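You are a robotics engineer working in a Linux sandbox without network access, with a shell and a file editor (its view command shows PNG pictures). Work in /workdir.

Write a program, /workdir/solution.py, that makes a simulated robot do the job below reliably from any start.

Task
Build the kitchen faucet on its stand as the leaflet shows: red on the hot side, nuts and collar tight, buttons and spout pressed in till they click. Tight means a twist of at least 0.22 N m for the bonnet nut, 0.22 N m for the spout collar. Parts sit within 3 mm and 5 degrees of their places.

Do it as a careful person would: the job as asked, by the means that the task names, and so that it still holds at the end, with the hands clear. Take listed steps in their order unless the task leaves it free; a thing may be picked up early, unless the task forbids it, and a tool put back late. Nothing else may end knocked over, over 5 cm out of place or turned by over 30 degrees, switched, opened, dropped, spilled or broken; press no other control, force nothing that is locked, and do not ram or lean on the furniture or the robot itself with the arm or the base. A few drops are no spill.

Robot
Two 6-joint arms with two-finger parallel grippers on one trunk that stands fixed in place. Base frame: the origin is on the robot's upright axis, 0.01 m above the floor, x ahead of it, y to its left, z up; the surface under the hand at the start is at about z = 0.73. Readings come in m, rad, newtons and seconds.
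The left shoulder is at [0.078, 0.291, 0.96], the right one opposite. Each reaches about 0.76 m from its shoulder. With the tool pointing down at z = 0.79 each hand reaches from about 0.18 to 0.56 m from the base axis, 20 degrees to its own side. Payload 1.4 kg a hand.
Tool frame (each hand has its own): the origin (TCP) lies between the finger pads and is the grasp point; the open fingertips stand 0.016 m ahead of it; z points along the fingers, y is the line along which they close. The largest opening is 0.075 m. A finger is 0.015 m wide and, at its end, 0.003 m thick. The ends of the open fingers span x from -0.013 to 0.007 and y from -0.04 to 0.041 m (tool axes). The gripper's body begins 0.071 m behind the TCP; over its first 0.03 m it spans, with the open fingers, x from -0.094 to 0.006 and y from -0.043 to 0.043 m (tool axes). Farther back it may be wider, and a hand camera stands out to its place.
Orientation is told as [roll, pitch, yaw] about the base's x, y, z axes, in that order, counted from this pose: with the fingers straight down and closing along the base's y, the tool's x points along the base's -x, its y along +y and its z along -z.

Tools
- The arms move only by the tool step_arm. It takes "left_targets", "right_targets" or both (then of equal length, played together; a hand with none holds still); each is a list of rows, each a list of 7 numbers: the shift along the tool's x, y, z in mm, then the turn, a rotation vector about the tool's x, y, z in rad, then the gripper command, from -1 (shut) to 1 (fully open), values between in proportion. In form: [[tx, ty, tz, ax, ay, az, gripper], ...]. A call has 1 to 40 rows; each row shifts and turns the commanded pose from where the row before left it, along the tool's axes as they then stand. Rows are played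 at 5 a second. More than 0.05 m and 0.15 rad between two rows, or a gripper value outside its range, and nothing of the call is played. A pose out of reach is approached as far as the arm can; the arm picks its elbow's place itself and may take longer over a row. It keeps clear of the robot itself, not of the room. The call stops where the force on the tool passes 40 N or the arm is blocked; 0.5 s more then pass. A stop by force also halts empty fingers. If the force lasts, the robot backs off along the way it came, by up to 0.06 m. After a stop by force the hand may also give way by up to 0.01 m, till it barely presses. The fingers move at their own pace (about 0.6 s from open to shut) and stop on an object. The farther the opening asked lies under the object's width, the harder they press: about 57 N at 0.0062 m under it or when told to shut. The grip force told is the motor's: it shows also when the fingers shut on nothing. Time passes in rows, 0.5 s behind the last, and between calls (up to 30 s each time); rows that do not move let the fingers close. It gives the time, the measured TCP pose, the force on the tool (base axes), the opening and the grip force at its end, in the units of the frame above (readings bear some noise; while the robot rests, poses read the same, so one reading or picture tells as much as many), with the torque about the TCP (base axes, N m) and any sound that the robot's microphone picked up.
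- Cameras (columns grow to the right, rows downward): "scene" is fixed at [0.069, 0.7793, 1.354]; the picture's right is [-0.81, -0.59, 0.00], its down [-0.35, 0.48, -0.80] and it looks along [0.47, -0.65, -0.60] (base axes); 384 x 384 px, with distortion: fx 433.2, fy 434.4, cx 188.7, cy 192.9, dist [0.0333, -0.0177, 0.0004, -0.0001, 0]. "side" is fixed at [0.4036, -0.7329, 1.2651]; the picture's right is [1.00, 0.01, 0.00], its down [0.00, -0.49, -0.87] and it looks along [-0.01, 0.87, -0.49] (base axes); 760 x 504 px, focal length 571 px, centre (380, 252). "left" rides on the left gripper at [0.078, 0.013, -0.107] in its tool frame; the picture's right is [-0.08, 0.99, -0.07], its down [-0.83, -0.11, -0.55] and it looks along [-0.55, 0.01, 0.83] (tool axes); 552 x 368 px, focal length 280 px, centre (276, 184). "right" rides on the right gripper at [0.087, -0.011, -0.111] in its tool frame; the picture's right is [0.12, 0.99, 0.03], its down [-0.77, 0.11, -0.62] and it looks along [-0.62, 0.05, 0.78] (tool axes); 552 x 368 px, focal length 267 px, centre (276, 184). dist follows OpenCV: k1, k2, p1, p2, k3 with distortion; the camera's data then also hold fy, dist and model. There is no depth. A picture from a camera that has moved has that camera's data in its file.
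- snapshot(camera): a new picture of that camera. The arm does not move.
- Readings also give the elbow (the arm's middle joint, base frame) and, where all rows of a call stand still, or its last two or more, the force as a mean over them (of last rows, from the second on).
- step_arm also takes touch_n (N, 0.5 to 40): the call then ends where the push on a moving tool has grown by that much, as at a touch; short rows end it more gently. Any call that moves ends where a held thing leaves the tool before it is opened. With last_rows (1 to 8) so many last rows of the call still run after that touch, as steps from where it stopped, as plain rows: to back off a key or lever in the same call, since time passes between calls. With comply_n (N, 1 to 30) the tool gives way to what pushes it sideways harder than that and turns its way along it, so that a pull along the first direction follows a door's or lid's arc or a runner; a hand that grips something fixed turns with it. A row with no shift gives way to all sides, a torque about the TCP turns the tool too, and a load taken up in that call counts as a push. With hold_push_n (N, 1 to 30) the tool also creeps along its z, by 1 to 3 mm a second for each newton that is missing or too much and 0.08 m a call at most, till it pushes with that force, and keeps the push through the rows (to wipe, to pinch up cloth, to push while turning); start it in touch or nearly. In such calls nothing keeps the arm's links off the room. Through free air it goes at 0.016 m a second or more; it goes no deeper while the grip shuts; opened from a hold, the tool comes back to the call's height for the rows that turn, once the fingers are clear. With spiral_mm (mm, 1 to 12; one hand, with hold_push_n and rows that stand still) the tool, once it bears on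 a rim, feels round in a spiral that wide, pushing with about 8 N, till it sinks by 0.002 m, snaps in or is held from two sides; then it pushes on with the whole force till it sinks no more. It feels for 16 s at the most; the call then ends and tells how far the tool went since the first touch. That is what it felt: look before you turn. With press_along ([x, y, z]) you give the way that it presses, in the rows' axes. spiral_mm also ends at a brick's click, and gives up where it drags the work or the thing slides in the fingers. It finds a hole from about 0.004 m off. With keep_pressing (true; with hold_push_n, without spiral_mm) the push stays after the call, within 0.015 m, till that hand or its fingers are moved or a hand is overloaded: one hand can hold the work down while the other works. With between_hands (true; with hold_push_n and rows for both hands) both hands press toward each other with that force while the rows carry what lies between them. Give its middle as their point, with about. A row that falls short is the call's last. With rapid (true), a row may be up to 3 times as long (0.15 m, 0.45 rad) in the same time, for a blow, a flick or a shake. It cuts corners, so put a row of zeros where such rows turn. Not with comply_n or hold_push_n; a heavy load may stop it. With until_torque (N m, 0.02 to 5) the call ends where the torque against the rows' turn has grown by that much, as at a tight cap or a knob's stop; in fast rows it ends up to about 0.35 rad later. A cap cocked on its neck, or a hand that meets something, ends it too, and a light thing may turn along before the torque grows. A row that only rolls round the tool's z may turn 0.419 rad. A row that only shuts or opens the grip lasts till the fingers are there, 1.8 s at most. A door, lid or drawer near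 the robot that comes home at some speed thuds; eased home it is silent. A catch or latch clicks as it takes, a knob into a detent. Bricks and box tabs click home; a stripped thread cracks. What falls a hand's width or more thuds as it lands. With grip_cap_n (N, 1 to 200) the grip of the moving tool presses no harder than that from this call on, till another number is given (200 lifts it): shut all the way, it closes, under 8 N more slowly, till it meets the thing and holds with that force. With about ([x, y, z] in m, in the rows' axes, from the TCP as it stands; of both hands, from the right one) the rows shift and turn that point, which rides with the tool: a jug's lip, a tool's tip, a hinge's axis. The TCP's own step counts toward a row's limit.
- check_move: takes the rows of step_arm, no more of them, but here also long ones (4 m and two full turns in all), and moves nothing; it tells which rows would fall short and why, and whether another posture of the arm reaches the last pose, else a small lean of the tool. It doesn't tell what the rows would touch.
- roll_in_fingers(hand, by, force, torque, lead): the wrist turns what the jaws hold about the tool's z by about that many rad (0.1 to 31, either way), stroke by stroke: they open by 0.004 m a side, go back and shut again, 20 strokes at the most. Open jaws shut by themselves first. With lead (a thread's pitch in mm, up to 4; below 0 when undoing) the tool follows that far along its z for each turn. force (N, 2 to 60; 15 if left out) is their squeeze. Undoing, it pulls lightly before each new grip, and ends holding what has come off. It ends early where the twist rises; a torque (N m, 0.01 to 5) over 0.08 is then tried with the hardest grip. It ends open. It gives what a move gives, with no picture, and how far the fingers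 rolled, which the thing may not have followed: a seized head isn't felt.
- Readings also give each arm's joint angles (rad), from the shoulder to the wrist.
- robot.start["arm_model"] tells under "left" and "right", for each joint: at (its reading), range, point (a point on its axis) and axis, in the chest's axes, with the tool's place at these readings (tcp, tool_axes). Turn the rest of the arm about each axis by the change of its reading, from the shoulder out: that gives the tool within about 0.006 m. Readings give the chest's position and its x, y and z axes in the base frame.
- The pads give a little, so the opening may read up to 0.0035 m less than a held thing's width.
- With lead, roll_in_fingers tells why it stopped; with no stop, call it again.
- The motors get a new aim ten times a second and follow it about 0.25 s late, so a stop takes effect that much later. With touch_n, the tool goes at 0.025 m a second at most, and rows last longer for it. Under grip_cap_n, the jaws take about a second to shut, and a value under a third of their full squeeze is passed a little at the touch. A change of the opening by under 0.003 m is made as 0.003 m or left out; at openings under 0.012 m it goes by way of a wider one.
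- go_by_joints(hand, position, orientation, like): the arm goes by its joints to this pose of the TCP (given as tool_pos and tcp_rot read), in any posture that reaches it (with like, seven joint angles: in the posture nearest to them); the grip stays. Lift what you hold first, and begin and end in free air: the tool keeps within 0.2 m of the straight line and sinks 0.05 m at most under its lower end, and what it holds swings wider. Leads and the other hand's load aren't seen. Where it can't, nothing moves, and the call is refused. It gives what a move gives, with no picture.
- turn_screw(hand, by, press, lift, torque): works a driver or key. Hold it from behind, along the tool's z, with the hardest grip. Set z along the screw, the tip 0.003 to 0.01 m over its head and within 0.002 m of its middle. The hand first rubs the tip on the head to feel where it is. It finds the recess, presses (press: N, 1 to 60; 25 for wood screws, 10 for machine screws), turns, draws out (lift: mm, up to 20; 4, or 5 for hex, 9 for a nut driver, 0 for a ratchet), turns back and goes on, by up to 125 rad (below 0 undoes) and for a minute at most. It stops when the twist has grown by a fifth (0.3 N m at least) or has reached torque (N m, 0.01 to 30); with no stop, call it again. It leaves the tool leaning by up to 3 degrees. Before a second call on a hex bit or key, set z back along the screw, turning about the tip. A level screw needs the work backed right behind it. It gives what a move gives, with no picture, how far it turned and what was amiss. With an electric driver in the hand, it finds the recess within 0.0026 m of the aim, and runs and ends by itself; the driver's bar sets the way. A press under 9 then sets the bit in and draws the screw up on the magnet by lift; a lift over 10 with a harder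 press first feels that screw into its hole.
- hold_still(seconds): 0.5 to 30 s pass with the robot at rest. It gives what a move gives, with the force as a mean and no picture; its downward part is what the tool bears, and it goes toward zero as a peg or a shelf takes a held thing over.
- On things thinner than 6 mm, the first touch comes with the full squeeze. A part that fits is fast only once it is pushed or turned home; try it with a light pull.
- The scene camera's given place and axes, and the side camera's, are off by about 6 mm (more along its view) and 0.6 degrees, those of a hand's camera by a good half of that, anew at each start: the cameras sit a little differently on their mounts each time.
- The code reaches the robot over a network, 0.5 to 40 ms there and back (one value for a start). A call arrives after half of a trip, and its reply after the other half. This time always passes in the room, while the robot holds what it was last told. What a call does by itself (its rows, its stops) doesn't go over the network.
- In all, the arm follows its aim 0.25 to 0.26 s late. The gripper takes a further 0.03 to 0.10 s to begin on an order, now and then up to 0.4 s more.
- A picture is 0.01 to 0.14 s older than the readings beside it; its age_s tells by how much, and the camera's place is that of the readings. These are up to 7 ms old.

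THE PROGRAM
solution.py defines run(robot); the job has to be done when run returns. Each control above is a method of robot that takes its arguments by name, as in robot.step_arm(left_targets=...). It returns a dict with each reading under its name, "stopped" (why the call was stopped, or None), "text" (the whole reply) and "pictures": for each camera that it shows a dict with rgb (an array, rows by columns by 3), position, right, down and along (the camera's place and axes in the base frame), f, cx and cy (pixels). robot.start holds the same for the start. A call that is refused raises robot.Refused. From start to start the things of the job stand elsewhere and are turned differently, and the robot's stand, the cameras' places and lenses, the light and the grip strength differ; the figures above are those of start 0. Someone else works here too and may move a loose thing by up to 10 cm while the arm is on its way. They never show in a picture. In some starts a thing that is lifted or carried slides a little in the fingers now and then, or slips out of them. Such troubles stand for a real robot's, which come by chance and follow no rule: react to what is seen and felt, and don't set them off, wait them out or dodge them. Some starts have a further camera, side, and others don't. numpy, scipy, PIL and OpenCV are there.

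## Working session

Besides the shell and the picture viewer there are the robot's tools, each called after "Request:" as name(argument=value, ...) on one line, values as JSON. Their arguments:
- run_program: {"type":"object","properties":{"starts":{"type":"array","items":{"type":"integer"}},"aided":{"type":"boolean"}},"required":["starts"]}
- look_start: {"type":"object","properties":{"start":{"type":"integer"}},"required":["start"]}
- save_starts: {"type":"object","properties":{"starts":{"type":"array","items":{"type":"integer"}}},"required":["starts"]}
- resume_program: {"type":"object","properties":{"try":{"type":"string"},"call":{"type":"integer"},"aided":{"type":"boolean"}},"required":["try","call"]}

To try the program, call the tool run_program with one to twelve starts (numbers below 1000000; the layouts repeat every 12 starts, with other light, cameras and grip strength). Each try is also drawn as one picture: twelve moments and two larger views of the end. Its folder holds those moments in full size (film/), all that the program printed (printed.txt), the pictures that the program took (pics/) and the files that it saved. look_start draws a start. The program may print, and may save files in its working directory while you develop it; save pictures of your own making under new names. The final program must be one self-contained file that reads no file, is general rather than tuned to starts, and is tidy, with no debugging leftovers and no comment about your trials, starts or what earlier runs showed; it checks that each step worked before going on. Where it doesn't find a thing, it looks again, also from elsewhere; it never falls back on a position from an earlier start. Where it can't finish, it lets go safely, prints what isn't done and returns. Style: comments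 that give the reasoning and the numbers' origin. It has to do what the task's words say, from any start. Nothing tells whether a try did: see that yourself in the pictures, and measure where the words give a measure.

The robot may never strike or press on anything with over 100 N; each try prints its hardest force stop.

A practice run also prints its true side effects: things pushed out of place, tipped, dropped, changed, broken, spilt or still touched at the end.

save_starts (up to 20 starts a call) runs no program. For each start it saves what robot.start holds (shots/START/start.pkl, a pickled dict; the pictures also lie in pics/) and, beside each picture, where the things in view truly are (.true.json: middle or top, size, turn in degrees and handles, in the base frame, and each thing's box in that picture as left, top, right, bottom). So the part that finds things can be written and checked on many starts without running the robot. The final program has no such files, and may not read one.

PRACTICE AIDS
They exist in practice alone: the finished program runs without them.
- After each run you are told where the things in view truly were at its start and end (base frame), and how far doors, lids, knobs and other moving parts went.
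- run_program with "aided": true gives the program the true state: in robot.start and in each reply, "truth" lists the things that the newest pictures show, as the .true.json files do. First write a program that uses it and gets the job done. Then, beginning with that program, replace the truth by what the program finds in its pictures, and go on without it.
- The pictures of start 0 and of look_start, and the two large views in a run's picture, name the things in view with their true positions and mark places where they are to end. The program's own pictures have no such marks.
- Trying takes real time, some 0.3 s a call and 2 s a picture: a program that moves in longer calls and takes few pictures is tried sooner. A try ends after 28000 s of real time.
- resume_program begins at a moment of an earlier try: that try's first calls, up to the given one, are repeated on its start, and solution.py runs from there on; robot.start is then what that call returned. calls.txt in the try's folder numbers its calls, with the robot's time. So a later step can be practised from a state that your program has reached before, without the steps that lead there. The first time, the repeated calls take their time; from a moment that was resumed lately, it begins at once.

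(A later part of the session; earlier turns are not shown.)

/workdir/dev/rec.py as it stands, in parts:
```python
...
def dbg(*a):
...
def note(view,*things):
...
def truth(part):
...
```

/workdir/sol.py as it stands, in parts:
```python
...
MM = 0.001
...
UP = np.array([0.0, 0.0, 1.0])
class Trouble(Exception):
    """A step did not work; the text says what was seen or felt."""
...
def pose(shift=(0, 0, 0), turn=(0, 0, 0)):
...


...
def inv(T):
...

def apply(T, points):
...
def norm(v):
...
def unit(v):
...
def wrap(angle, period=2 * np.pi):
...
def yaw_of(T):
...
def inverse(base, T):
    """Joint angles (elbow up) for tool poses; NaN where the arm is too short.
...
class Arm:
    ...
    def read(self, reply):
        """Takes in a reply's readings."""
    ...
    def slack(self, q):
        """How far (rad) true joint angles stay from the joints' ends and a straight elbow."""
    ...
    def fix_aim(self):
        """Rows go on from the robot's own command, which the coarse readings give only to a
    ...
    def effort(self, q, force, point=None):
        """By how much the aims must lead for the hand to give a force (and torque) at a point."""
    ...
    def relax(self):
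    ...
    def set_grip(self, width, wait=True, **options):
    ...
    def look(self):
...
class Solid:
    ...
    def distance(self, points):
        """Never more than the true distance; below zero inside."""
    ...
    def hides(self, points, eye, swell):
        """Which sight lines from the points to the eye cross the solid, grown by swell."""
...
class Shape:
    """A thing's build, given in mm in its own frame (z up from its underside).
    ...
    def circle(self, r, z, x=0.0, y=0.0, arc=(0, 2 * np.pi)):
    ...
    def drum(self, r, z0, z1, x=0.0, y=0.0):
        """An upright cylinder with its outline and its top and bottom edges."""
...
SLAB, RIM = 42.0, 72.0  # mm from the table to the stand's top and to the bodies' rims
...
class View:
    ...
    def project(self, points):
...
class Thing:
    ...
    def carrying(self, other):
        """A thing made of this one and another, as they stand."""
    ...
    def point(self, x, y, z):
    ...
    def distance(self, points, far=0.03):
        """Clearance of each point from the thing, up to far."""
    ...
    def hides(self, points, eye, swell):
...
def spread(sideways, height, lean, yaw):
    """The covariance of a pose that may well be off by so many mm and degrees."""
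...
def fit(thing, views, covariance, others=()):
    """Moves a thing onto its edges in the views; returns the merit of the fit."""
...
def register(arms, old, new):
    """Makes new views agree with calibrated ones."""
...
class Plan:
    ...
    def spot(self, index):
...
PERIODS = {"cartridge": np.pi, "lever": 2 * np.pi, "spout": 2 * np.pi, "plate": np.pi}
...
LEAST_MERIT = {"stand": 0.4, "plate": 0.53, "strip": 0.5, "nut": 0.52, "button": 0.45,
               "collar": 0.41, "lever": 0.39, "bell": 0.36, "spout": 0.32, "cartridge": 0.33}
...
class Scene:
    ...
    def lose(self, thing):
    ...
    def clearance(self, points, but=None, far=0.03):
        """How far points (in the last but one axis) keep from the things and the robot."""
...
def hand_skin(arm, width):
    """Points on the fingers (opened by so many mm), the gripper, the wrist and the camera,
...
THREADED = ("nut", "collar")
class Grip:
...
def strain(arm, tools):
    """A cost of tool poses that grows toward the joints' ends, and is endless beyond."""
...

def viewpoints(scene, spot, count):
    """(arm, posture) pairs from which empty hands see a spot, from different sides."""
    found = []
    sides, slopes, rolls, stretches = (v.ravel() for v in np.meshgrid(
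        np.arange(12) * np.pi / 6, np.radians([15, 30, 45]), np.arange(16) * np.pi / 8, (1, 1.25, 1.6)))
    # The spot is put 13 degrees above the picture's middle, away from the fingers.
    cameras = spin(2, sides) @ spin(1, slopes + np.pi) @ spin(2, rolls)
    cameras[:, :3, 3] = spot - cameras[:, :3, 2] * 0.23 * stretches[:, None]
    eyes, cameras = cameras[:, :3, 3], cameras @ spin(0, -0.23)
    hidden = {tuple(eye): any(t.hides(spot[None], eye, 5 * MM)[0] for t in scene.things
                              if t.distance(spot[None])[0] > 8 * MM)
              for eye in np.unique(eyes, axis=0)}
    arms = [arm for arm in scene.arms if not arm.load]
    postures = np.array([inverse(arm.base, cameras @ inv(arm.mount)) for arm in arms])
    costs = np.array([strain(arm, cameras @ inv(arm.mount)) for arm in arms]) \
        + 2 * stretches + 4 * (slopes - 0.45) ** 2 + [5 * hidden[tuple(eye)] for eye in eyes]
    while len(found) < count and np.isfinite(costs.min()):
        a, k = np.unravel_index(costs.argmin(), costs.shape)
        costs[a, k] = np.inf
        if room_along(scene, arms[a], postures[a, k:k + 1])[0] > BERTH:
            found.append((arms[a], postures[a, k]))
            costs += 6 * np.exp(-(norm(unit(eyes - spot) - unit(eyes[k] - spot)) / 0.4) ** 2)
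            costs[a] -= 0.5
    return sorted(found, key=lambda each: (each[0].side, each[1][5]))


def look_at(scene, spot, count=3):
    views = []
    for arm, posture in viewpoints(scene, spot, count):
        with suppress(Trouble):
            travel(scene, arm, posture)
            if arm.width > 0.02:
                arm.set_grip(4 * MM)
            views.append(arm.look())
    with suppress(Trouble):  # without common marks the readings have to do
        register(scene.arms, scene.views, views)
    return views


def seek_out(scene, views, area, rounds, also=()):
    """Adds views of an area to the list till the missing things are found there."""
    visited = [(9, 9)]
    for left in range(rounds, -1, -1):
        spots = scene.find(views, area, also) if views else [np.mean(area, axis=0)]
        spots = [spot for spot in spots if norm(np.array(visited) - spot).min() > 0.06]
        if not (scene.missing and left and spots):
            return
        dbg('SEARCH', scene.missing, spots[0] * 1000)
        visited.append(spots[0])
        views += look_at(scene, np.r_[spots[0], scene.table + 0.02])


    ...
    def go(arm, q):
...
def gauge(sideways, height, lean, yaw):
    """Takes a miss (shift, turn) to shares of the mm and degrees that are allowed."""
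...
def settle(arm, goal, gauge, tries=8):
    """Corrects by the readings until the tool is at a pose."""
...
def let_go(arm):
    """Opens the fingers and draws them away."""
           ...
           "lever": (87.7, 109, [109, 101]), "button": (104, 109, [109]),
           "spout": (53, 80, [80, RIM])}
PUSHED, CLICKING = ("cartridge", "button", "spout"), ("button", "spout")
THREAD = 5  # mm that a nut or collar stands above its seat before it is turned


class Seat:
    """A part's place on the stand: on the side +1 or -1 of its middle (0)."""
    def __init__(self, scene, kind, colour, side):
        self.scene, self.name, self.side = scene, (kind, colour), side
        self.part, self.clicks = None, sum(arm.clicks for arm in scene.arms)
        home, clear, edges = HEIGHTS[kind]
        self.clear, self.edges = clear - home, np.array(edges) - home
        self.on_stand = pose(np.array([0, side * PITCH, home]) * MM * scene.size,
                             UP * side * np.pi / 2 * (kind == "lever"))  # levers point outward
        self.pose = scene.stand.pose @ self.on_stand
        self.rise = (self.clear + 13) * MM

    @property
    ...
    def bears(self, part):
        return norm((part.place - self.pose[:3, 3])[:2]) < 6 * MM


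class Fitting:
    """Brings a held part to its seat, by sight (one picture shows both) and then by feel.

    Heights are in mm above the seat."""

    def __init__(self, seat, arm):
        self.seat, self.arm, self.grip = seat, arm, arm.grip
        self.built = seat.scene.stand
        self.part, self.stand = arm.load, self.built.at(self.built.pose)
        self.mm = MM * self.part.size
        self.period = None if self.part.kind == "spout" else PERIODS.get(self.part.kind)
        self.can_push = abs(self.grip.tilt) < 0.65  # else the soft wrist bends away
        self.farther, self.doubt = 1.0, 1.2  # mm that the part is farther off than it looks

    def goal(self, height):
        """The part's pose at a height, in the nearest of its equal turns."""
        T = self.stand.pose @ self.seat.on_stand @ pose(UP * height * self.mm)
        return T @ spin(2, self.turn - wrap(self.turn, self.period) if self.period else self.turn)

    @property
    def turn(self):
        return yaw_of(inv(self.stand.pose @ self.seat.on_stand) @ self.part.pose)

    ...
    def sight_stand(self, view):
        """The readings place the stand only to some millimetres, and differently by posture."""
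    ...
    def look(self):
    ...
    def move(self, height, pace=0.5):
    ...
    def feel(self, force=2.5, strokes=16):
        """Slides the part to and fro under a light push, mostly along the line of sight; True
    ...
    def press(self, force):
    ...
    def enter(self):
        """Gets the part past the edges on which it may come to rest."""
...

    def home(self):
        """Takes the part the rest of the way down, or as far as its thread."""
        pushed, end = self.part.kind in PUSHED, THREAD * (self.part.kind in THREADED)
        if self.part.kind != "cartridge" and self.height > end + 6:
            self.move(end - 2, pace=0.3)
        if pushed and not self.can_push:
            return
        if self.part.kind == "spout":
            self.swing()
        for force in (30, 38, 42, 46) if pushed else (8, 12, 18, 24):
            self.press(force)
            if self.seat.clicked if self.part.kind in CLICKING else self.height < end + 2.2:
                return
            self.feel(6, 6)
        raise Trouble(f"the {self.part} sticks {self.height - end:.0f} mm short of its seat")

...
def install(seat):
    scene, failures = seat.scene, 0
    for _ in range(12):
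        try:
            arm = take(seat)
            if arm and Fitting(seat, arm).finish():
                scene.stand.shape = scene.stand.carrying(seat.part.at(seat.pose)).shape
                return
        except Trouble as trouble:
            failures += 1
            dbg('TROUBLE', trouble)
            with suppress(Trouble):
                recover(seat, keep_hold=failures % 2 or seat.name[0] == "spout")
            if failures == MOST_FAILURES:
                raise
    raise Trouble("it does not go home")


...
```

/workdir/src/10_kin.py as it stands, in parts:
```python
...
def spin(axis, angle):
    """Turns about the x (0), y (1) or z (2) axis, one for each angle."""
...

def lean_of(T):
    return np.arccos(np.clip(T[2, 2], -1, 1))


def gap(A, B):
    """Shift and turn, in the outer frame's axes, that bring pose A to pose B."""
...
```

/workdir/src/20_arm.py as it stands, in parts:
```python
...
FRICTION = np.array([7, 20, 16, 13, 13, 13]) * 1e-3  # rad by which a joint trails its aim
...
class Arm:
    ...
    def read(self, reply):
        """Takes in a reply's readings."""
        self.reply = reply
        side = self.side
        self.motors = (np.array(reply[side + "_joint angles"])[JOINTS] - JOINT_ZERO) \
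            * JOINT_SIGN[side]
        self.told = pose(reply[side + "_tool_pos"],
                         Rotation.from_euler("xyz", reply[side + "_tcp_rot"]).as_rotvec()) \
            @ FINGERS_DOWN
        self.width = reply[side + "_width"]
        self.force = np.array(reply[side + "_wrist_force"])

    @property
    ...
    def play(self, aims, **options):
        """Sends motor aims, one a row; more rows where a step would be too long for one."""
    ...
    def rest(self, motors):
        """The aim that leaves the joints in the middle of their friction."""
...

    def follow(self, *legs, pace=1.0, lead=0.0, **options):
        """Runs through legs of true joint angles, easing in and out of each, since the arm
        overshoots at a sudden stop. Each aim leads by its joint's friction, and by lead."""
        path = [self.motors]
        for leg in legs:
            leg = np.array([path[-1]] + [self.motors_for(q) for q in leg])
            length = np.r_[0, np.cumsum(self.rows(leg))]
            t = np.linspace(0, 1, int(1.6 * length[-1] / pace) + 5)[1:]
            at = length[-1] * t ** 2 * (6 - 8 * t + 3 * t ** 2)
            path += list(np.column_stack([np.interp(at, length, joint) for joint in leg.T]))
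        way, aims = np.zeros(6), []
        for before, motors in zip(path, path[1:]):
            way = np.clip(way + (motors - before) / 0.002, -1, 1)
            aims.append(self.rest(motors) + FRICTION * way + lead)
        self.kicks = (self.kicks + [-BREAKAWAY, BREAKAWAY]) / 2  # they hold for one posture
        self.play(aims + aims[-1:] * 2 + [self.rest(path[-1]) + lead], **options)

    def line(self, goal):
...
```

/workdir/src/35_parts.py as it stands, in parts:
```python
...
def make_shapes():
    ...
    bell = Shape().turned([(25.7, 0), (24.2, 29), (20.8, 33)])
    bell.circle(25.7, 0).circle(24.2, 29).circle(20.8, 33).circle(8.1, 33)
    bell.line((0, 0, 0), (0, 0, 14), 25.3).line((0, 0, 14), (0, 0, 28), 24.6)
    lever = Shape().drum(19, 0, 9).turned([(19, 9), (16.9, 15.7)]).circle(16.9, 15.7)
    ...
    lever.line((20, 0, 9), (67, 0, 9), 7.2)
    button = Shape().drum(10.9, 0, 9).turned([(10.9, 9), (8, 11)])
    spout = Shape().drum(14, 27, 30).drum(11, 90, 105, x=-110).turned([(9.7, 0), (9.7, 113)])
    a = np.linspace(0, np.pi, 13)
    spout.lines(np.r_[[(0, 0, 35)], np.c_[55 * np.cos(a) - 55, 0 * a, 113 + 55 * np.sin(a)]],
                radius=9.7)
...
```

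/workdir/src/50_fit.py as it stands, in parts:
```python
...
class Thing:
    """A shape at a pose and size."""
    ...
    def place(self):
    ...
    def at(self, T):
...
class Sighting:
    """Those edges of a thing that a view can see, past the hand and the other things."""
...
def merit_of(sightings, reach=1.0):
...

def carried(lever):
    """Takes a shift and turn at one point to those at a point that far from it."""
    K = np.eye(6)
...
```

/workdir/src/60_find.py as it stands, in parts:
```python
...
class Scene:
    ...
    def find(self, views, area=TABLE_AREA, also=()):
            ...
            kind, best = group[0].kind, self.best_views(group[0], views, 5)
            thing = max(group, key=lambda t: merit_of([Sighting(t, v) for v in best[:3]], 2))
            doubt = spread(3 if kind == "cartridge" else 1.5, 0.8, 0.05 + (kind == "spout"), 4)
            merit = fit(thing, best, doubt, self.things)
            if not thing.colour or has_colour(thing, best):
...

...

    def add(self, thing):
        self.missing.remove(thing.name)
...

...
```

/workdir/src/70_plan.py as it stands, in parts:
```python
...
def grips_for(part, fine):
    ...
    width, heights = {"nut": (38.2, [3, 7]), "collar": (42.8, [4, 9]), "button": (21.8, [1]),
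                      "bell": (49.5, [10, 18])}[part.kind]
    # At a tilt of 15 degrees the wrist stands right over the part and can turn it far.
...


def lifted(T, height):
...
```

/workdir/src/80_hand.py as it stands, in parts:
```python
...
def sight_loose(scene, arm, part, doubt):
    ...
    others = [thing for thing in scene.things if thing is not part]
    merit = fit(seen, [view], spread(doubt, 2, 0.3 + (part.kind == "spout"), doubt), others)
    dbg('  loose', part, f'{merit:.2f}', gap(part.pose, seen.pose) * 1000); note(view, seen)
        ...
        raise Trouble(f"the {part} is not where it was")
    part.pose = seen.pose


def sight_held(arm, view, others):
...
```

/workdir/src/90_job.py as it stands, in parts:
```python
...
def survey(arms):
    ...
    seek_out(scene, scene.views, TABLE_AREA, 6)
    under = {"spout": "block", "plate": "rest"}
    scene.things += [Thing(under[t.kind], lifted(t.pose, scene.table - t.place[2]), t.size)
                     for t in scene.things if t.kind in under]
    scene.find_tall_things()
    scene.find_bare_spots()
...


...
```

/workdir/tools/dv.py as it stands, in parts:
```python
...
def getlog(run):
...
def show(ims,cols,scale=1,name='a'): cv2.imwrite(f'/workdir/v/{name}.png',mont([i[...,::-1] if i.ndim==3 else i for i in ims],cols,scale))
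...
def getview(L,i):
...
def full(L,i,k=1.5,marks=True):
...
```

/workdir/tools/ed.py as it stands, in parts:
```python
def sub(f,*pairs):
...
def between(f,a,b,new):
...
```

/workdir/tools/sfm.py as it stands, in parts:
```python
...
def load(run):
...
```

View /workdir/v/a.png

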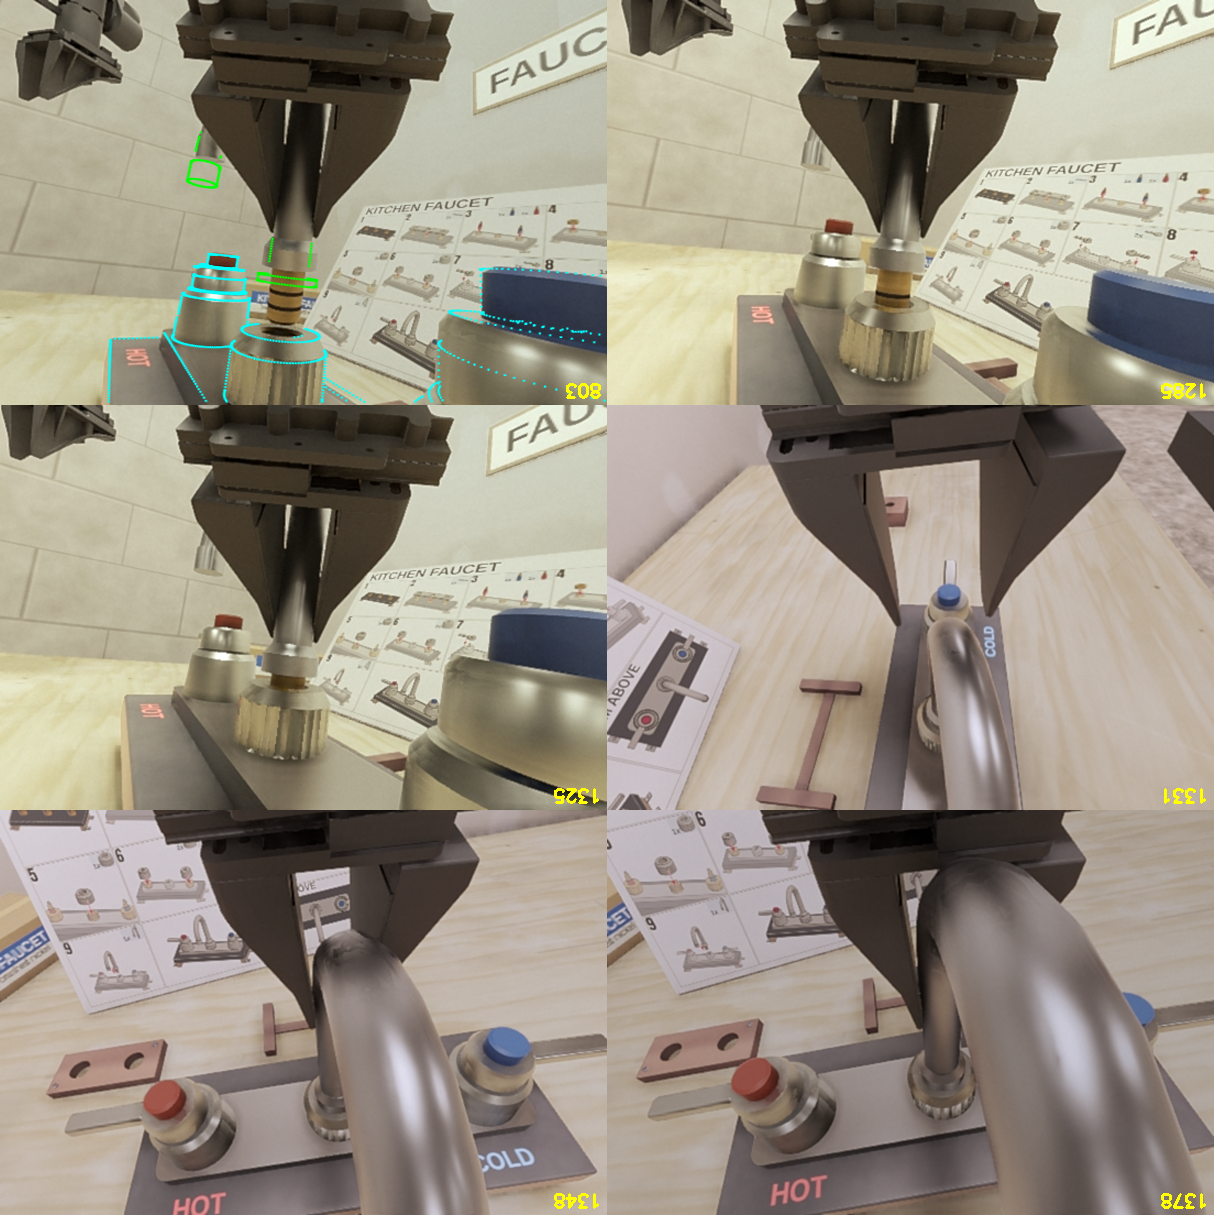

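```bash
cd /workdir && cat > /tmp/b.py <<'E'
from dv import *
L=getlog('029_start0');ims=[]
for i in (783,801,1285,1325):
    v,T=getview(L,i);sp,st=T[0],T[1]
    fit(st,[v],spread(1.5,1.5,.5,.5),[sp])
    ax=st.point(0,0,0);d=unit((ax-v.eye)*[1,1,0]);s=np.cross(d,UP);k=8
    y,z=np.meshgrid(np.arange(-24,24,1/k),np.arange(140,50,-1/k))
    P=ax+(y[...,None]*s+z[...,None]*st.pose[:3,2])*MM
    im=cv2.remap(v.rgb,v.project(P).astype(np.float32),None,cv2.INTER_CUBIC);im[::10*k,::4]=(255,0,0);im[::4,4*k::10*k]=(255,0,0);ims.append(im)
    print(i,st.size,v.eye-ax,[t for t in L[i][2]['truth'] if 'gooseneck' in t['name']])
show(ims,4)
E
./py /tmp/b.py
```

```text
783 0.9959126451063388 [-0.1 -0.1  0.1] [{'name': 'gooseneck spout', 'centre': [0.455, 0.182, 0.905], 'size': [0.028, 0.135, 0.178], 'yaw': -162.0, 'tilt': 7, 'foot_top_z': [0.81, 1.0]}]
801 0.9959126451063388 [-0.1 -0.1  0.1] [{'name': 'gooseneck spout', 'centre': [0.457, 0.188, 0.918], 'size': [0.028, 0.135, 0.178], 'yaw': -162.0, 'tilt': 10, 'foot_top_z': [0.821, 1.015]}]
1285 0.9959126451063388 [-0.1 -0.1  0.1] [{'name': 'gooseneck spout', 'centre': [0.457, 0.197, 0.885], 'size': [0.028, 0.135, 0.178], 'yaw': -160.0, 'tilt': 4, 'foot_top_z': [0.792, 0.979]}]
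1325 0.9959126451063388 [-0.1 -0.1  0.1] [{'name': 'gooseneck spout', 'centre': [0.46, 0.196, 0.877], 'size': [0.028, 0.135, 0.178], 'yaw': -161.0, 'tilt': 2, 'foot_top_z': [0.785, 0.968]}]
```

View /workdir/v/a.png

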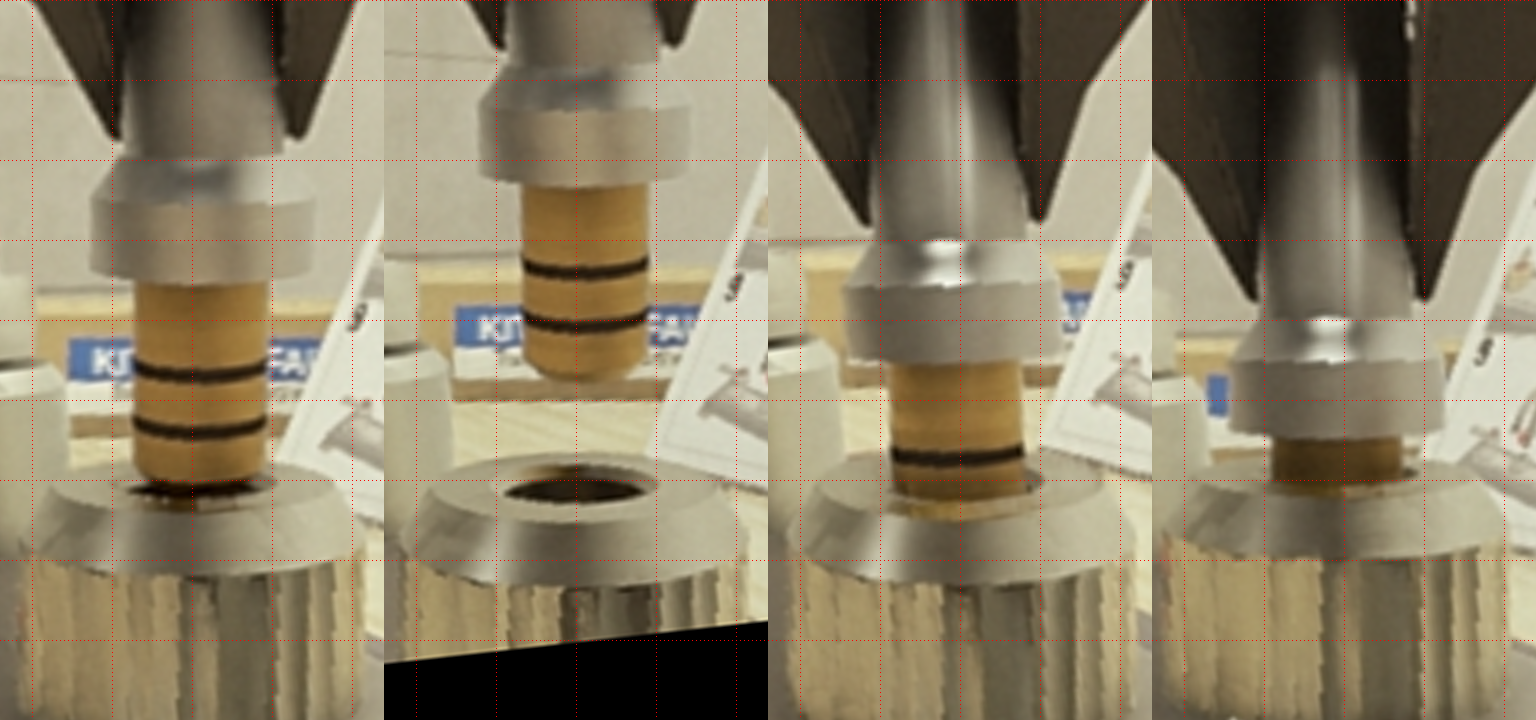

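```bash
cd /workdir && cat > /tmp/b.py <<'E'
from dv import *
L=getlog('029_start7')
ks=[i for i in list(range(543,557))+list(range(659,668)) if L[i][0]=='snapshot'];print(ks)
show([full(L,i,.75,0)[::-1,::-1] for i in ks[:6]],3)
for i in ks:print(i,[t for t in L[i][2]['truth'] if 'bell' in t['name'] or 'hood' in t['name']])
print(L[544][1]['left_targets'][:8], L[543][2].get('left_tool_pos'),L[544][2]['left_tool_pos'])
E
./py /tmp/b.py; ls runs/029_start7
```

```text
[543, 552, 554, 556, 659, 664, 666]
543 [{'name': 'trim bell', 'centre': [0.274, -0.042, 0.76], 'size': [0.051, 0.051, 0.033], 'yaw': -16.0, 'tilt': 1, 'foot_top_z': [0.743, 0.777]}, {'name': 'trim bell', 'centre': [0.522, 0.291, 0.801], 'size': [0.051, 0.051, 0.033], 'yaw': 26.0, 'tilt': 0, 'foot_top_z': [0.784, 0.817]}]
552 [{'name': 'trim bell', 'centre': [0.261, -0.08, 0.747], 'size': [0.051, 0.051, 0.033], 'yaw': -78.0, 'tilt': 180, 'foot_top_z': [0.73, 0.763]}, {'name': 'trim bell', 'centre': [0.522, 0.291, 0.801], 'size': [0.051, 0.051, 0.033], 'yaw': 26.0, 'tilt': 0, 'foot_top_z': [0.784, 0.817]}]
554 [{'name': 'trim bell', 'centre': [0.261, -0.08, 0.747], 'size': [0.051, 0.051, 0.033], 'yaw': -78.0, 'tilt': 180, 'foot_top_z': [0.73, 0.763]}, {'name': 'trim bell', 'centre': [0.522, 0.291, 0.801], 'size': [0.051, 0.051, 0.033], 'yaw': 26.0, 'tilt': 0, 'foot_top_z': [0.784, 0.817]}]
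556 [{'name': 'trim bell', 'centre': [0.261, -0.08, 0.747], 'size': [0.051, 0.051, 0.033], 'yaw': -78.0, 'tilt': 180, 'foot_top_z': [0.73, 0.763]}, {'name': 'trim bell', 'centre': [0.522, 0.291, 0.801], 'size': [0.051, 0.051, 0.033], 'yaw': 26.0, 'tilt': 0, 'foot_top_z': [0.784, 0.817]}]
659 [{'name': 'trim bell', 'centre': [0.261, -0.08, 0.747], 'size': [0.051, 0.051, 0.033], 'yaw': -78.0, 'tilt': 180, 'foot_top_z': [0.73, 0.763]}, {'name': 'trim bell', 'centre': [0.522, 0.291, 0.801], 'size': [0.051, 0.051, 0.033], 'yaw': 26.0, 'tilt': 0, 'foot_top_z': [0.784, 0.817]}]
664 [{'name': 'trim bell', 'centre': [0.261, -0.08, 0.747], 'size': [0.051, 0.051, 0.033], 'yaw': -78.0, 'tilt': 180, 'foot_top_z': [0.73, 0.763]}, {'name': 'trim bell', 'centre': [0.522, 0.291, 0.801], 'size': [0.051, 0.051, 0.033], 'yaw': 26.0, 'tilt': 0, 'foot_top_z': [0.784, 0.817]}]
666 [{'name': 'trim bell', 'centre': [0.261, -0.08, 0.747], 'size': [0.051, 0.051, 0.033], 'yaw': -78.0, 'tilt': 180, 'foot_top_z': [0.73, 0.763]}, {'name': 'trim bell', 'centre': [0.522, 0.291, 0.801], 'size': [0.051, 0.051, 0.033], 'yaw': 26.0, 'tilt': 0, 'foot_top_z': [0.784, 0.817]}]
[[-8.538899558268142, 0.6824465234458177, -15.006294135845533, -0.000538305456507751, -0.005001465130882053, 0.00025975499660996996, -1.0], [-9.57171686912356, 1.0634305079022244, -25.134495758995733, 0.00028290341895506415, -3.430757106103388e-05, 0.0025156861321410425, -1.0], [-8.301453097981526, 0.5585953823681045, -29.023360053523795, 0.0007427572884408975, -0.00020605384333144413, 0.0030808559149577467, -1.0], [-4.996483749503621, -0.5476176328480797, -25.14402797630466, 0.0011474295111689712, -9.122086925355752e-05, 1.4881072529334183e-05, -1.0], [-2.2606657951830256, -0.41108338763007346, -16.748457590846975, 0.0007476257809619198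, -3.925602048387582e-05, 9.108914234006826e-06, -1.0], [-0.7491406356723851, -0.19805634217615053, -7.546775678006101, 0.0003332980159856861, -1.2991610493630099e-05, 3.922397575276967e-06, -1.0], [-0.1085102281609962, -0.03376416994058107, -1.2540080459588765, 5.518495842249454e-05, -2.0145040105348406e-06, 6.454374768159305e-07, -1.0], [3.551901835748883, 8.811760852100253, 14.916305082811053, -0.015116828462182359, 0.03878663935664641, -0.05085135295175004, -1.0]] None [0.2701, -0.0436, 0.8919]
calls.txt
dbg.txt
film
film.png
log.pkl
pics
printed.txt
solution.py
states.pkl
```

View /workdir/v/a.png

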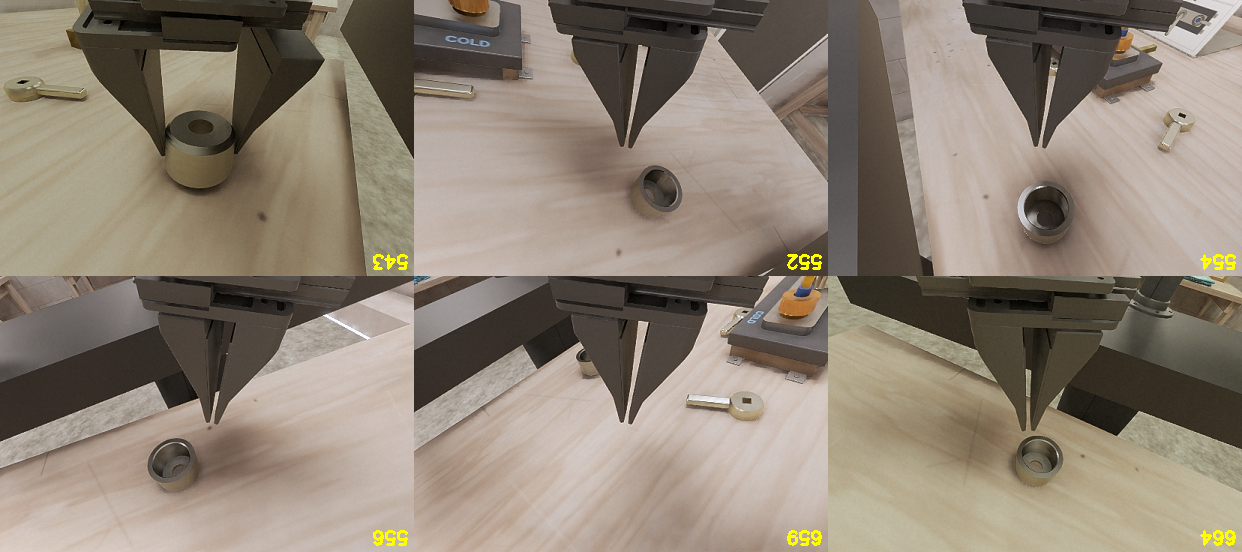

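```bash
cd /workdir
cat > /tmp/a.py <<'E'
from dv import *
for run in sys.argv[1:]:
  L=getlog(run);out=[]
  for i,(n,kw,d,x) in enumerate(L):
    if x.get('by')=='bears_torque':
        h=x['side'];out.append(f"{i}:{(x['after']-x['before'])[5]*1000:.0f}/{d[h+'_ft_torque'][2]}")
  print(run,d[h+'_finger_force'],' '.join(out))
  print('  strokes',' '.join(f"{i}:{d[x['side']+'_ft_torque'][2]}{'S' if d['stopped'] else ''}" for i,(n,kw,d,x) in enumerate(L) if 'until_torque' in kw and 'side' in x))
  print('  grip',max(d.get('left_finger_force',0) for n,kw,d,x in L),max(d.get('right_finger_force',0) for n,kw,d,x in L))
print([d['text'] for n,kw,d,x in L if x.get('by')=='bears_torque'][0])
E
./py /tmp/a.py 029_start0 029_start7 029_start10 029_start1
```

```text
029_start0 56.6 203:0/0.07 256:-16/0.1 258:-12/0.12 287:-34/0.06 289:-25/0.05 309:-28/0.08 311:-32/0.08 323:-15/0.1 325:-16/0.11 344:-2/0.1 418:-23/0.06 420:-26/0.07 430:-3/0.09
  strokes 201:-0.05S 243:0.07 254:-0.06S 285:0.03S 299:0.0 307:-0.02S 321:-0.07S 334:0.05 342:-0.07S 390:0.05 398:0.06 406:-0.02 416:-0.06S 428:-0.08S
  grip 57.9 57.9
029_start7 0.0 239:-18/0.09 241:-20/0.06 249:-23/0.06 251:-21/0.08 260:-25/0.1 262:-21/0.07 305:-3/0.18 371:0/0.08 407:-14/0.09
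  strokes 237:-0.02S 247:-0.08S 258:-0.05S 274:-0.04 282:0.01 294:0.06 303:-0.06S 360:0.02 369:-0.09S 405:-0.05S
  grip 56.7 56.5
029_start10 0.1 431:-3/0.15 524:5/-0.01 564:-12/0.07 591:-6/0.07 629:-9/0.1 656:-5/0.09 697:-12/0.08
  strokes 357:0.07 368:0.07 378:0.05 388:0.06 396:0.03 405:-0.22S 413:0.14 421:-0.02S 429:-0.12S 476:0.09 484:0.05 492:0.05 499:0.05 507:0.07 515:0.0 522:-0.09S 562:-0.02S 589:-0.08S 616:0.06 627:-0.1S 654:-0.04S 685:0.09 695:-0.1S
  grip 58.7 58.8
029_start1 0.2 424:-7/0.07 452:-3/0.08 533:-2/0.02 567:-2/0.04 719:-4/0.1 757:-4/0.21 794:-1/0.01 856:-5/0.15 956:-31/0.06 958:-33/0.11 967:-9/0.09 993:-40/0.07 995:-37/0.12 1015:-35/0.07 1017:-34/0.1 1049:-12/0.1
  strokes 391:0.05 400:0.05 411:0.0 422:-0.06S 450:-0.06S 511:0.28 521:0.2 531:-0.17S 565:-0.12S 593:0.16 604:-0.06S 612:0.01S 623:-0.06S 634:0.09 645:0.01S 655:0.02S 665:-0.18S 675:0.03S 685:-0.07S 696:0.02S 706:-0.04S 717:-0.14S 755:-0.02S 783:-0.13S 792:-0.14S 827:0.14 835:0.0S 844:-0.01S 854:-0.13S 903:0.06 914:-0.05S 954:-0.01S 965:-0.06S 991:0.0S 1003:0.05 1013:-0.01S 1027:0.01 1038:0.06 1047:-0.04S
  grip 61.0 61.0
time: 776.7
left_tool_pos: [0.4958, 0.1675, 0.816]
left_tcp_rot: [0.012, -0.178, 1.614]
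left_wrist_force: [3.1, -0.6, 2.3]
left_mean force: [1.82, 0.0, 2.16]
left_ft_torque: [-0.03, -0.11, 0.07]
left_width: 0.038
left_finger_force: 58.3
left_joint angles: [0.265, 0.841, 0.0, 1.269, 1.098, 1.737, 1.887]
left_elbow: [0.2691, 0.2431, 1.136]
right_tool_pos: [0.2194, -0.5036, 1.0407]
right_tcp_rot: [0.0, -0.152, -0.91]
right_wrist_force: [0.4, -0.2, 0.0]
right_mean force: [-0.23, -0.08, 0.18]
right_ft_torque: [-0.01, -0.02, -0.04]
right_width: 0.0034
right_finger_force: 0.1
right_joint angles: [-0.908, 0.003, 0.0, 1.564, 1.422, 1.571, 0.002]
right_elbow: [0.0728, -0.3159, 1.224]
left joints allow a turn about the tool's z of: [4.014, -0.175]
chest position: [0.0001, -0.0, 0.96]
chest axes: [[1.0, 0.0, 0.0], [0.0, 1.0, 0.0], [0.0, 0.0, 1.0]]
stops so far: 1, the hardest at 42 N
```

```bash
cd /workdir && cat tools/ed.py && cat > /tmp/e.py <<'E'
from ed import *
sub('src/35_parts.py','''    spout = Shape().drum(14, 27, 30).drum(11, 90, 105, x=-110).turned([(9.7, 0), (9.7, 113)])
''','''    spout = Shape().drum(8.25, 2, 26).circle(6.5, 0).drum(14, 26, 35).circle(11, 40.5)
    spout.turned([(14, 35), (11, 40.5)]).turned([(9.7, 40), (9.7, 113)]).drum(11, 90, 105, x=-110)
    for z in (6.5, 8.3, 13.5, 15.3):  # the two seals
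        spout.circle(8.25, z)
''','[(0, 0, 35)], np.c_[55','[(0, 0, 41)], np.c_[55')
sub('src/20_arm.py','''        self.reply = reply
''','','''        self.force = np.array(reply[side + "_wrist_force"])
''','''        self.twist = reply[side + "_ft_torque"][2]
''','''    def follow(self, *legs, pace=1.0, lead=0.0, **options):
        """Runs through legs of true joint angles, easing in and out of each, since the arm
        overshoots at a sudden stop. Each aim leads by its joint's friction, and by lead."""
''','''    def aims_along(self, path):
        """Aims for a path of the motors, each leading by its joint's friction."""
        way, aims = np.zeros(6), []
        for before, motors in zip(path, path[1:]):
            way = np.clip(way + (motors - before) / 0.002, -1, 1)
            aims.append(self.rest(motors) + FRICTION * way)
        return np.array(aims)

    def follow(self, *legs, pace=1.0, lead=0.0):
        """Runs through legs of true joint angles, easing in and out of each, since the arm
        overshoots at a sudden stop. lead is added to all aims."""
''','''        way, aims = np.zeros(6), []
        for before, motors in zip(path, path[1:]):
            way = np.clip(way + (motors - before) / 0.002, -1, 1)
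            aims.append(self.rest(motors) + FRICTION * way + lead)
        self.kicks''','''        aims = self.aims_along(path)
        self.kicks''','''        self.play(aims + aims[-1:] * 2 + [self.rest(path[-1]) + lead], **options)
''','''        self.play(np.r_[aims, aims[[-1, -1]], [self.rest(path[-1])]] + lead)
''')
sub('src/10_kin.py','''def lean_of(T):
    return np.arccos(np.clip(T[2, 2], -1, 1))


''','')
sub('src/50_fit.py','''def carried(lever):''','''def fit_loose(thing, views, covariance, others):
    """Like fit. A cartridge's square stem looks the same after a quarter turn, so both ways
    are tried, and the lugs decide."""
    merit = fit(thing, views, covariance, others)
    if thing.kind == "cartridge":
        turned = thing.at(thing.pose @ spin(2, np.pi / 2))
        merit_turned = fit(turned, views, spread(0.7, 0.7, 0.2, 3), others)
        if merit_turned > merit + 0.01:
            merit, thing.pose = merit_turned, turned.pose
    return merit


def carried(lever):''')
sub('src/60_find.py','''            thing = max(group, key=lambda t: merit_of([Sighting(t, v) for v in best[:3]], 2))
''','''            under = self.support(group[0])
            thing = max(group, key=lambda t: merit_of([Sighting(t, v, under) for v in best[:3]], 2))
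''','''merit = fit(thing, best, doubt, self.things)''','''merit = fit_loose(thing, best, doubt, self.things + under)''',
'''    def add(self, thing):''','''    def support(self, thing):
        """The block or rest, if any, that a thing has under it on the table."""
        kind, height = dict(spout="block", plate="rest").get(thing.kind), thing.place[2] - self.table
        return [Thing(kind, lifted(thing.pose, -height), thing.size)] if kind and height < 0.02 else []

    def add(self, thing):''')
sub('src/90_job.py','''    under = {"spout": "block", "plate": "rest"}
    scene.things += [Thing(under[t.kind], lifted(t.pose, scene.table - t.place[2]), t.size)
                     for t in scene.things if t.kind in under]
''','''    scene.things += [under for thing in scene.things for under in scene.support(thing)]
''')
sub('src/80_hand.py','''    merit = fit(seen, [view], spread(doubt, 2,''','''    merit = fit_loose(seen, [view], spread(doubt, 2,''','''    part.pose = seen.pose

''','''    change, part.pose = gap(part.pose, seen.pose), seen.pose
    if abs(change[5]) > 0.4:
        raise Trouble(f"the {part} is turned another way")

''')
sub('src/70_plan.py','"bell": (49.5, [10, 18])','"bell": (49, [19, 11])')
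E
PYTHONPATH=tools python3 /tmp/e.py
```

```text
def sub(f,*pairs):
    s=open(f).read()
    for a,b in zip(pairs[::2],pairs[1::2]):
        assert s.count(a)==1,(f,a,s.count(a))
        s=s.replace(a,b)
    open(f,'w').write(s)
def between(f,a,b,new):
    "replace from a up to (not including) b; b None = to the end"
    s=open(f).read();assert s.count(a)==1,(f,a,s.count(a));i=s.index(a);j=len(s) if b is None else s.index(b,i+1)
    open(f,'w').write(s[:i]+new+s[j:])
```

```bash
cd /workdir && cat > /tmp/e.py <<'E'
from ed import *
f='src/85_fitting.py'
sub(f,'"spout": (53, 80, [80, RIM])','"spout": (54, 80, [78])',
'''        self.rise = (self.clear + 13) * MM
''','''        self.rise, self.looks = (self.clear + 13) * MM, 0
''','''        return norm((part.place - self.pose[:3, 3])[:2]) < 6 * MM
''','''        return norm((part.place - self.pose[:3, 3])[:2]) < 6 * MM

    def is_filled(self):
        """Whether the part is home: by its click, or else by a look from the side, where its
        height shows best."""
        scene, part = self.scene, self.part
        if part.kind in CLICKING:
            home = self.clicked
        else:
            views = look_at(scene, part.point(0, 0, 15), 1, slope=55)
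            stand = copy(scene.stand)
            fit(stand, views, spread(3, 2.5, 0.6, 0.4), [part])
            seen = part.at(stand.pose @ self.on_stand @ spin(2, yaw_of(inv(self.pose) @ part.pose)))
            merit = fit_loose(seen, views, spread(0.5, 3.5, 1.5, 2.5), [stand])
            [note(view, seen, stand) for view in views]
            if merit < 0.8 * LEAST_MERIT[part.kind]:
                scene.lose(part)
                raise Trouble(f"the {part} is not seen on its seat")
            part.pose, self.looks = scene.stand.pose @ inv(stand.pose) @ seen.pose, self.looks + 1
            dbg(f'SIDE {merit:.2f}', gap(self.pose, part.pose) * 1000, truth(part))
            # A part that looks a little high each time it has been fitted is only seen so.
            home = gap(self.pose, part.pose)[2] < (1.5 + 0.5 * self.looks) * MM
        turn = wrap(yaw_of(inv(self.pose) @ part.pose), PERIODS.get(part.kind, 1e-9))
        return home and abs(turn) < np.radians(2.5 + 0.5 * self.looks)
''')
between(f,'    def home(self):',None,'''    def square_up(self):
        """Sets the part upright and turns it the right way. False if the arm does not go so far."""
        for left in range(4, -1, -1):
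            turn = wrap(self.turn, PERIODS.get(self.part.kind, 1e-9))
            upright = self.goal(self.height)
            upright = upright @ spin(2, yaw_of(inv(upright) @ self.part.pose))
            lean = norm(gap(upright, self.part.pose)[3:]) * (left > 2)
            q = inverse(self.arm.base, upright @ spin(2, np.linspace(0, -turn, 9)[1:]) @ inv(self.hold))
            q = q[np.minimum.accumulate(self.arm.slack(q)) > 0]
            if max(abs(turn), 0.7 * lean) < np.radians(1.5) or not len(q) or not left:
                return abs(turn) < np.radians(3)
            self.arm.follow(q, pace=0.4)
            self.look()
            dbg('SWING', round(np.degrees(self.turn), 1), truth(self.part))

    def home(self):
        """Takes the part the rest of the way down, or as far as its thread."""
        kind = self.part.kind
        end = THREAD * (kind in THREADED)
        for _ in range(4):
            if kind != "cartridge" and self.height > end + 6:
                self.move(max(end - 2, self.height - 15), pace=0.3)
        if kind in PUSHED and not self.can_push:
            return
        for again, force in enumerate((28, 35, 42) if kind in PUSHED else (8, 10, 12)):
            if again and kind != "spout":
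                self.feel(6, 6)
            if (again or kind in PERIODS) and not self.square_up() and kind == "spout":
                return
            self.press(force)
            if self.seat.clicked if kind in CLICKING else self.height < end + 2.2:
                return
        if kind in CLICKING or self.height > end + 7:
            raise Trouble(f"the {self.part} does not go home")

    def sight_fitted(self):
        """Looks at the part, out of the fingers, on its seat's axis."""
        view, heights = self.arm.look(), np.arange(THREAD + 1)
        self.part.pose = self.goal(self.height)
        self.sight_stand(view)
        wholes = [self.stand.carrying(self.part.at(self.goal(height))) for height in heights]
        best = np.argmax([fit(whole, [view], spread(0.7, 0.7, 0.2, 0.2)) for whole in wholes])
        self.stand.pose = wholes[best].pose
        self.part.pose = self.goal(heights[best])
        note(view, self.part, self.stand); dbg(f'  fitted h {self.height:.0f}', truth(self.part))

    def regrip(self):
        """Takes the part anew, with the hand turned back as far as it has room to go. Returns
        the aims for a clockwise stroke."""
        arm = self.arm
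        arm.relax()
        arm.set_grip(self.grip.width + 0.012)
        if not arm.aim_known:
            arm.fix_aim()
        turns = spin(2, np.arange(-24, 25) * 0.13 + arm.q[0])

        def tools(axis):
            return axis @ spin(2, -yaw_of(axis)) @ turns @ self.grip.tool

        skin = hand_skin(arm, round(arm.width / MM))
        room = self.seat.scene.clearance(np.array(
            [apply(tool, skin[skin[:, 2] < -0.045]) for tool in tools(self.seat.pose)]))
        q = inverse(arm.base, tools(self.goal(np.clip(self.height, 0, THREAD))))
        runs = ndimage.label((arm.slack(q) > 0.13) & (room > 0.01))[0]
        if np.sum(runs > 0) < 5:
            raise Trouble(f"there is no room to turn the {self.part}")
        now = np.nanargmin(np.where(runs, norm(q - arm.q), np.nan))
        end, begin = np.flatnonzero(runs == runs[now])[[0, -1]]
        arm.follow(q[now:begin + 1])
        self.sight_fitted()
        stroke = tools(self.part.pose)[end:begin + 1][::-1]
        settle(arm, stroke[0], gauge(1.5, 2, 1.5, 5), 4)
        arm.set_grip(0, grip_cap_n=200)
        q = inverse(arm.base, stroke)
        q = q[np.isfinite(q).all(axis=1)]
        return arm.aims_along(arm.motors + q - q[:1])

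    def tighten(self):
        """The thread has three turns; a stroke makes about half of one. Each begins with a short
        turn and a pause, in which the twist is read. Where the twist rises later on, the stroke
        stops, since turning on would roll the fingers off the part."""
        arm, twists = self.arm, [0]
        arm.load = None
        for _ in range(20):
            aims = self.regrip() + arm.effort(arm.q, -UP * 3) * [1, 1, 1, 0, 0, 0]
            for k in range(min(3, len(aims))):
                arm.play(aims[[k, k, k]])
                twists.append(arm.twist)
                dbg('TWIST', k, arm.twist, (arm.aim - arm.motors) * 1000, arm.width)
                if twists[-1] > TIGHT + WRIST_FRICTION:
                    return
                if twists[-1] < WRIST_FRICTION:
                    break
            with suppress(Trouble):
                arm.play(np.r_[aims[k + 1:], aims[-1:]], until_torque=TIGHT)
        raise Trouble(f"the {self.part} does not get tight")

    def finish(self):
        """Fits the part and lets go of it."""
        self.enter()
        self.home()
        if self.part.kind in THREADED:
            self.tighten()
        self.part.pose = self.built.pose @ inv(self.stand.pose) @ self.goal(self.height)
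        self.seat.scene.things.append(self.part)
        let_go(self.arm)

''')
sub(f,'''THREAD = 5  # mm that a nut or collar stands above its seat before it is turned
''','''THREAD = 5  # mm that a nut or collar stands above its seat before it is turned
TIGHT = 0.22  # N m, as the task asks
WRIST_FRICTION = 0.17  # N m, the most by which the twist reads too high
''')
sub('src/90_job.py','''            if arm and Fitting(seat, arm).finish():
                scene.stand''','''            if arm:
                Fitting(seat, arm).finish()
            if arm and seat.is_filled():
                scene.things.remove(seat.part)
                scene.stand''')
f='src/75_move.py'
sub(f,'''def viewpoints(scene, spot, count):
    """(arm, posture) pairs from which empty hands see a spot, from different sides."""''','''def viewpoints(scene, spot, count, slope):
    """(arm, posture) pairs from which empty hands see a spot from different sides, at about so
    many degrees from straight down."""''','np.radians([15, 30, 45])','np.radians(slope + np.array([-15, 0, 15]))',
'''    hidden = {tuple(eye): any(t.hides(spot[None], eye, 5 * MM)[0] for t in scene.things
                              if t.distance(spot[None])[0] > 8 * MM)
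              for eye in np.unique(eyes, axis=0)}''','''    hidden = {tuple(eye): any(thing.hides(spot + 0.06 * unit(eye - spot)[None], eye, 5 * MM)[0]
                              for thing in scene.things) for eye in np.unique(eyes, axis=0)}''',
'''    costs = np.array([strain(arm, cameras @ inv(arm.mount)) for arm in arms]) \\
        + 2 * stretches + 4 * (slopes - 0.45) ** 2 + [5 * hidden[tuple(eye)] for eye in eyes]
''','''    costs = np.array([strain(arm, cameras @ inv(arm.mount)) + 0.3 * np.nan_to_num(norm(q - arm.q))
                      for arm, q in zip(arms, postures)])
    costs += 2 * stretches + 8 * (slopes - np.radians(slope)) ** 2
    costs += [5 * hidden[tuple(eye)] for eye in eyes]
''','''def look_at(scene, spot, count=3):''','''def look_at(scene, spot, count, slope):''','viewpoints(scene, spot, count):\n        with','viewpoints(scene, spot, count, slope):\n        with',
'''    with suppress(Trouble):  # without common marks the readings have to do
        register(scene.arms, scene.views, views)
    return views
''','''    return views
''','''        views += look_at(scene, np.r_[spots[0], scene.table + 0.02])
''','''        new = look_at(scene, np.r_[spots[0], scene.table + 0.02], 3, slope=28)
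        with suppress(Trouble):  # without common marks the readings have to do
            register(scene.arms, scene.views, new)
        views += new
''')
E
PYTHONPATH=tools python3 /tmp/e.py; tools/build.sh; python3 tools/lint.py sol.py | head -20; ./py - <<'E'
from dv import *
for n in range(12):
    L=pickle.load(open(f'shots/{n}/start.pkl','rb'));print(n,L['left_tool_pos'],L['right_tool_pos'])
E
```

```text
unused {'Seat', 'survey', 'install', 'Arm'}
unread {'wood', 'hot_side'}
unset set()
0 [0.2897, 0.1641, 0.9902] [0.2564, -0.0851, 0.9913]
1 [0.2623, 0.4602, 0.9914] [0.2602, -0.0869, 0.9944]
2 [0.2332, 0.1381, 1.0321] [0.2888, -0.417, 0.9907]
3 [0.2842, 0.2764, 0.9943] [0.3114, -0.3649, 0.9915]
4 [0.2568, 0.4662, 0.989] [0.2992, -0.141, 0.9901]
5 [0.2265, 0.5016, 1.0269] [0.2659, -0.0576, 0.9877]
6 [0.2569, 0.474, 0.9823] [0.2511, -0.0976, 1.0208]
7 [0.3054, 0.2525, 1.0286] [0.2683, -0.0273, 0.9922]
8 [0.0701, 0.5718, 0.9914] [0.3966, -0.2966, 0.8821]
9 [0.3101, 0.2456, 0.9905] [0.286, -0.4233, 0.988]
10 [0.2669, 0.455, 0.9841] [0.3105, -0.1156, 0.9874]
11 [0.2973, 0.2629, 1.0154] [0.2693, -0.0218, 0.9917]
```

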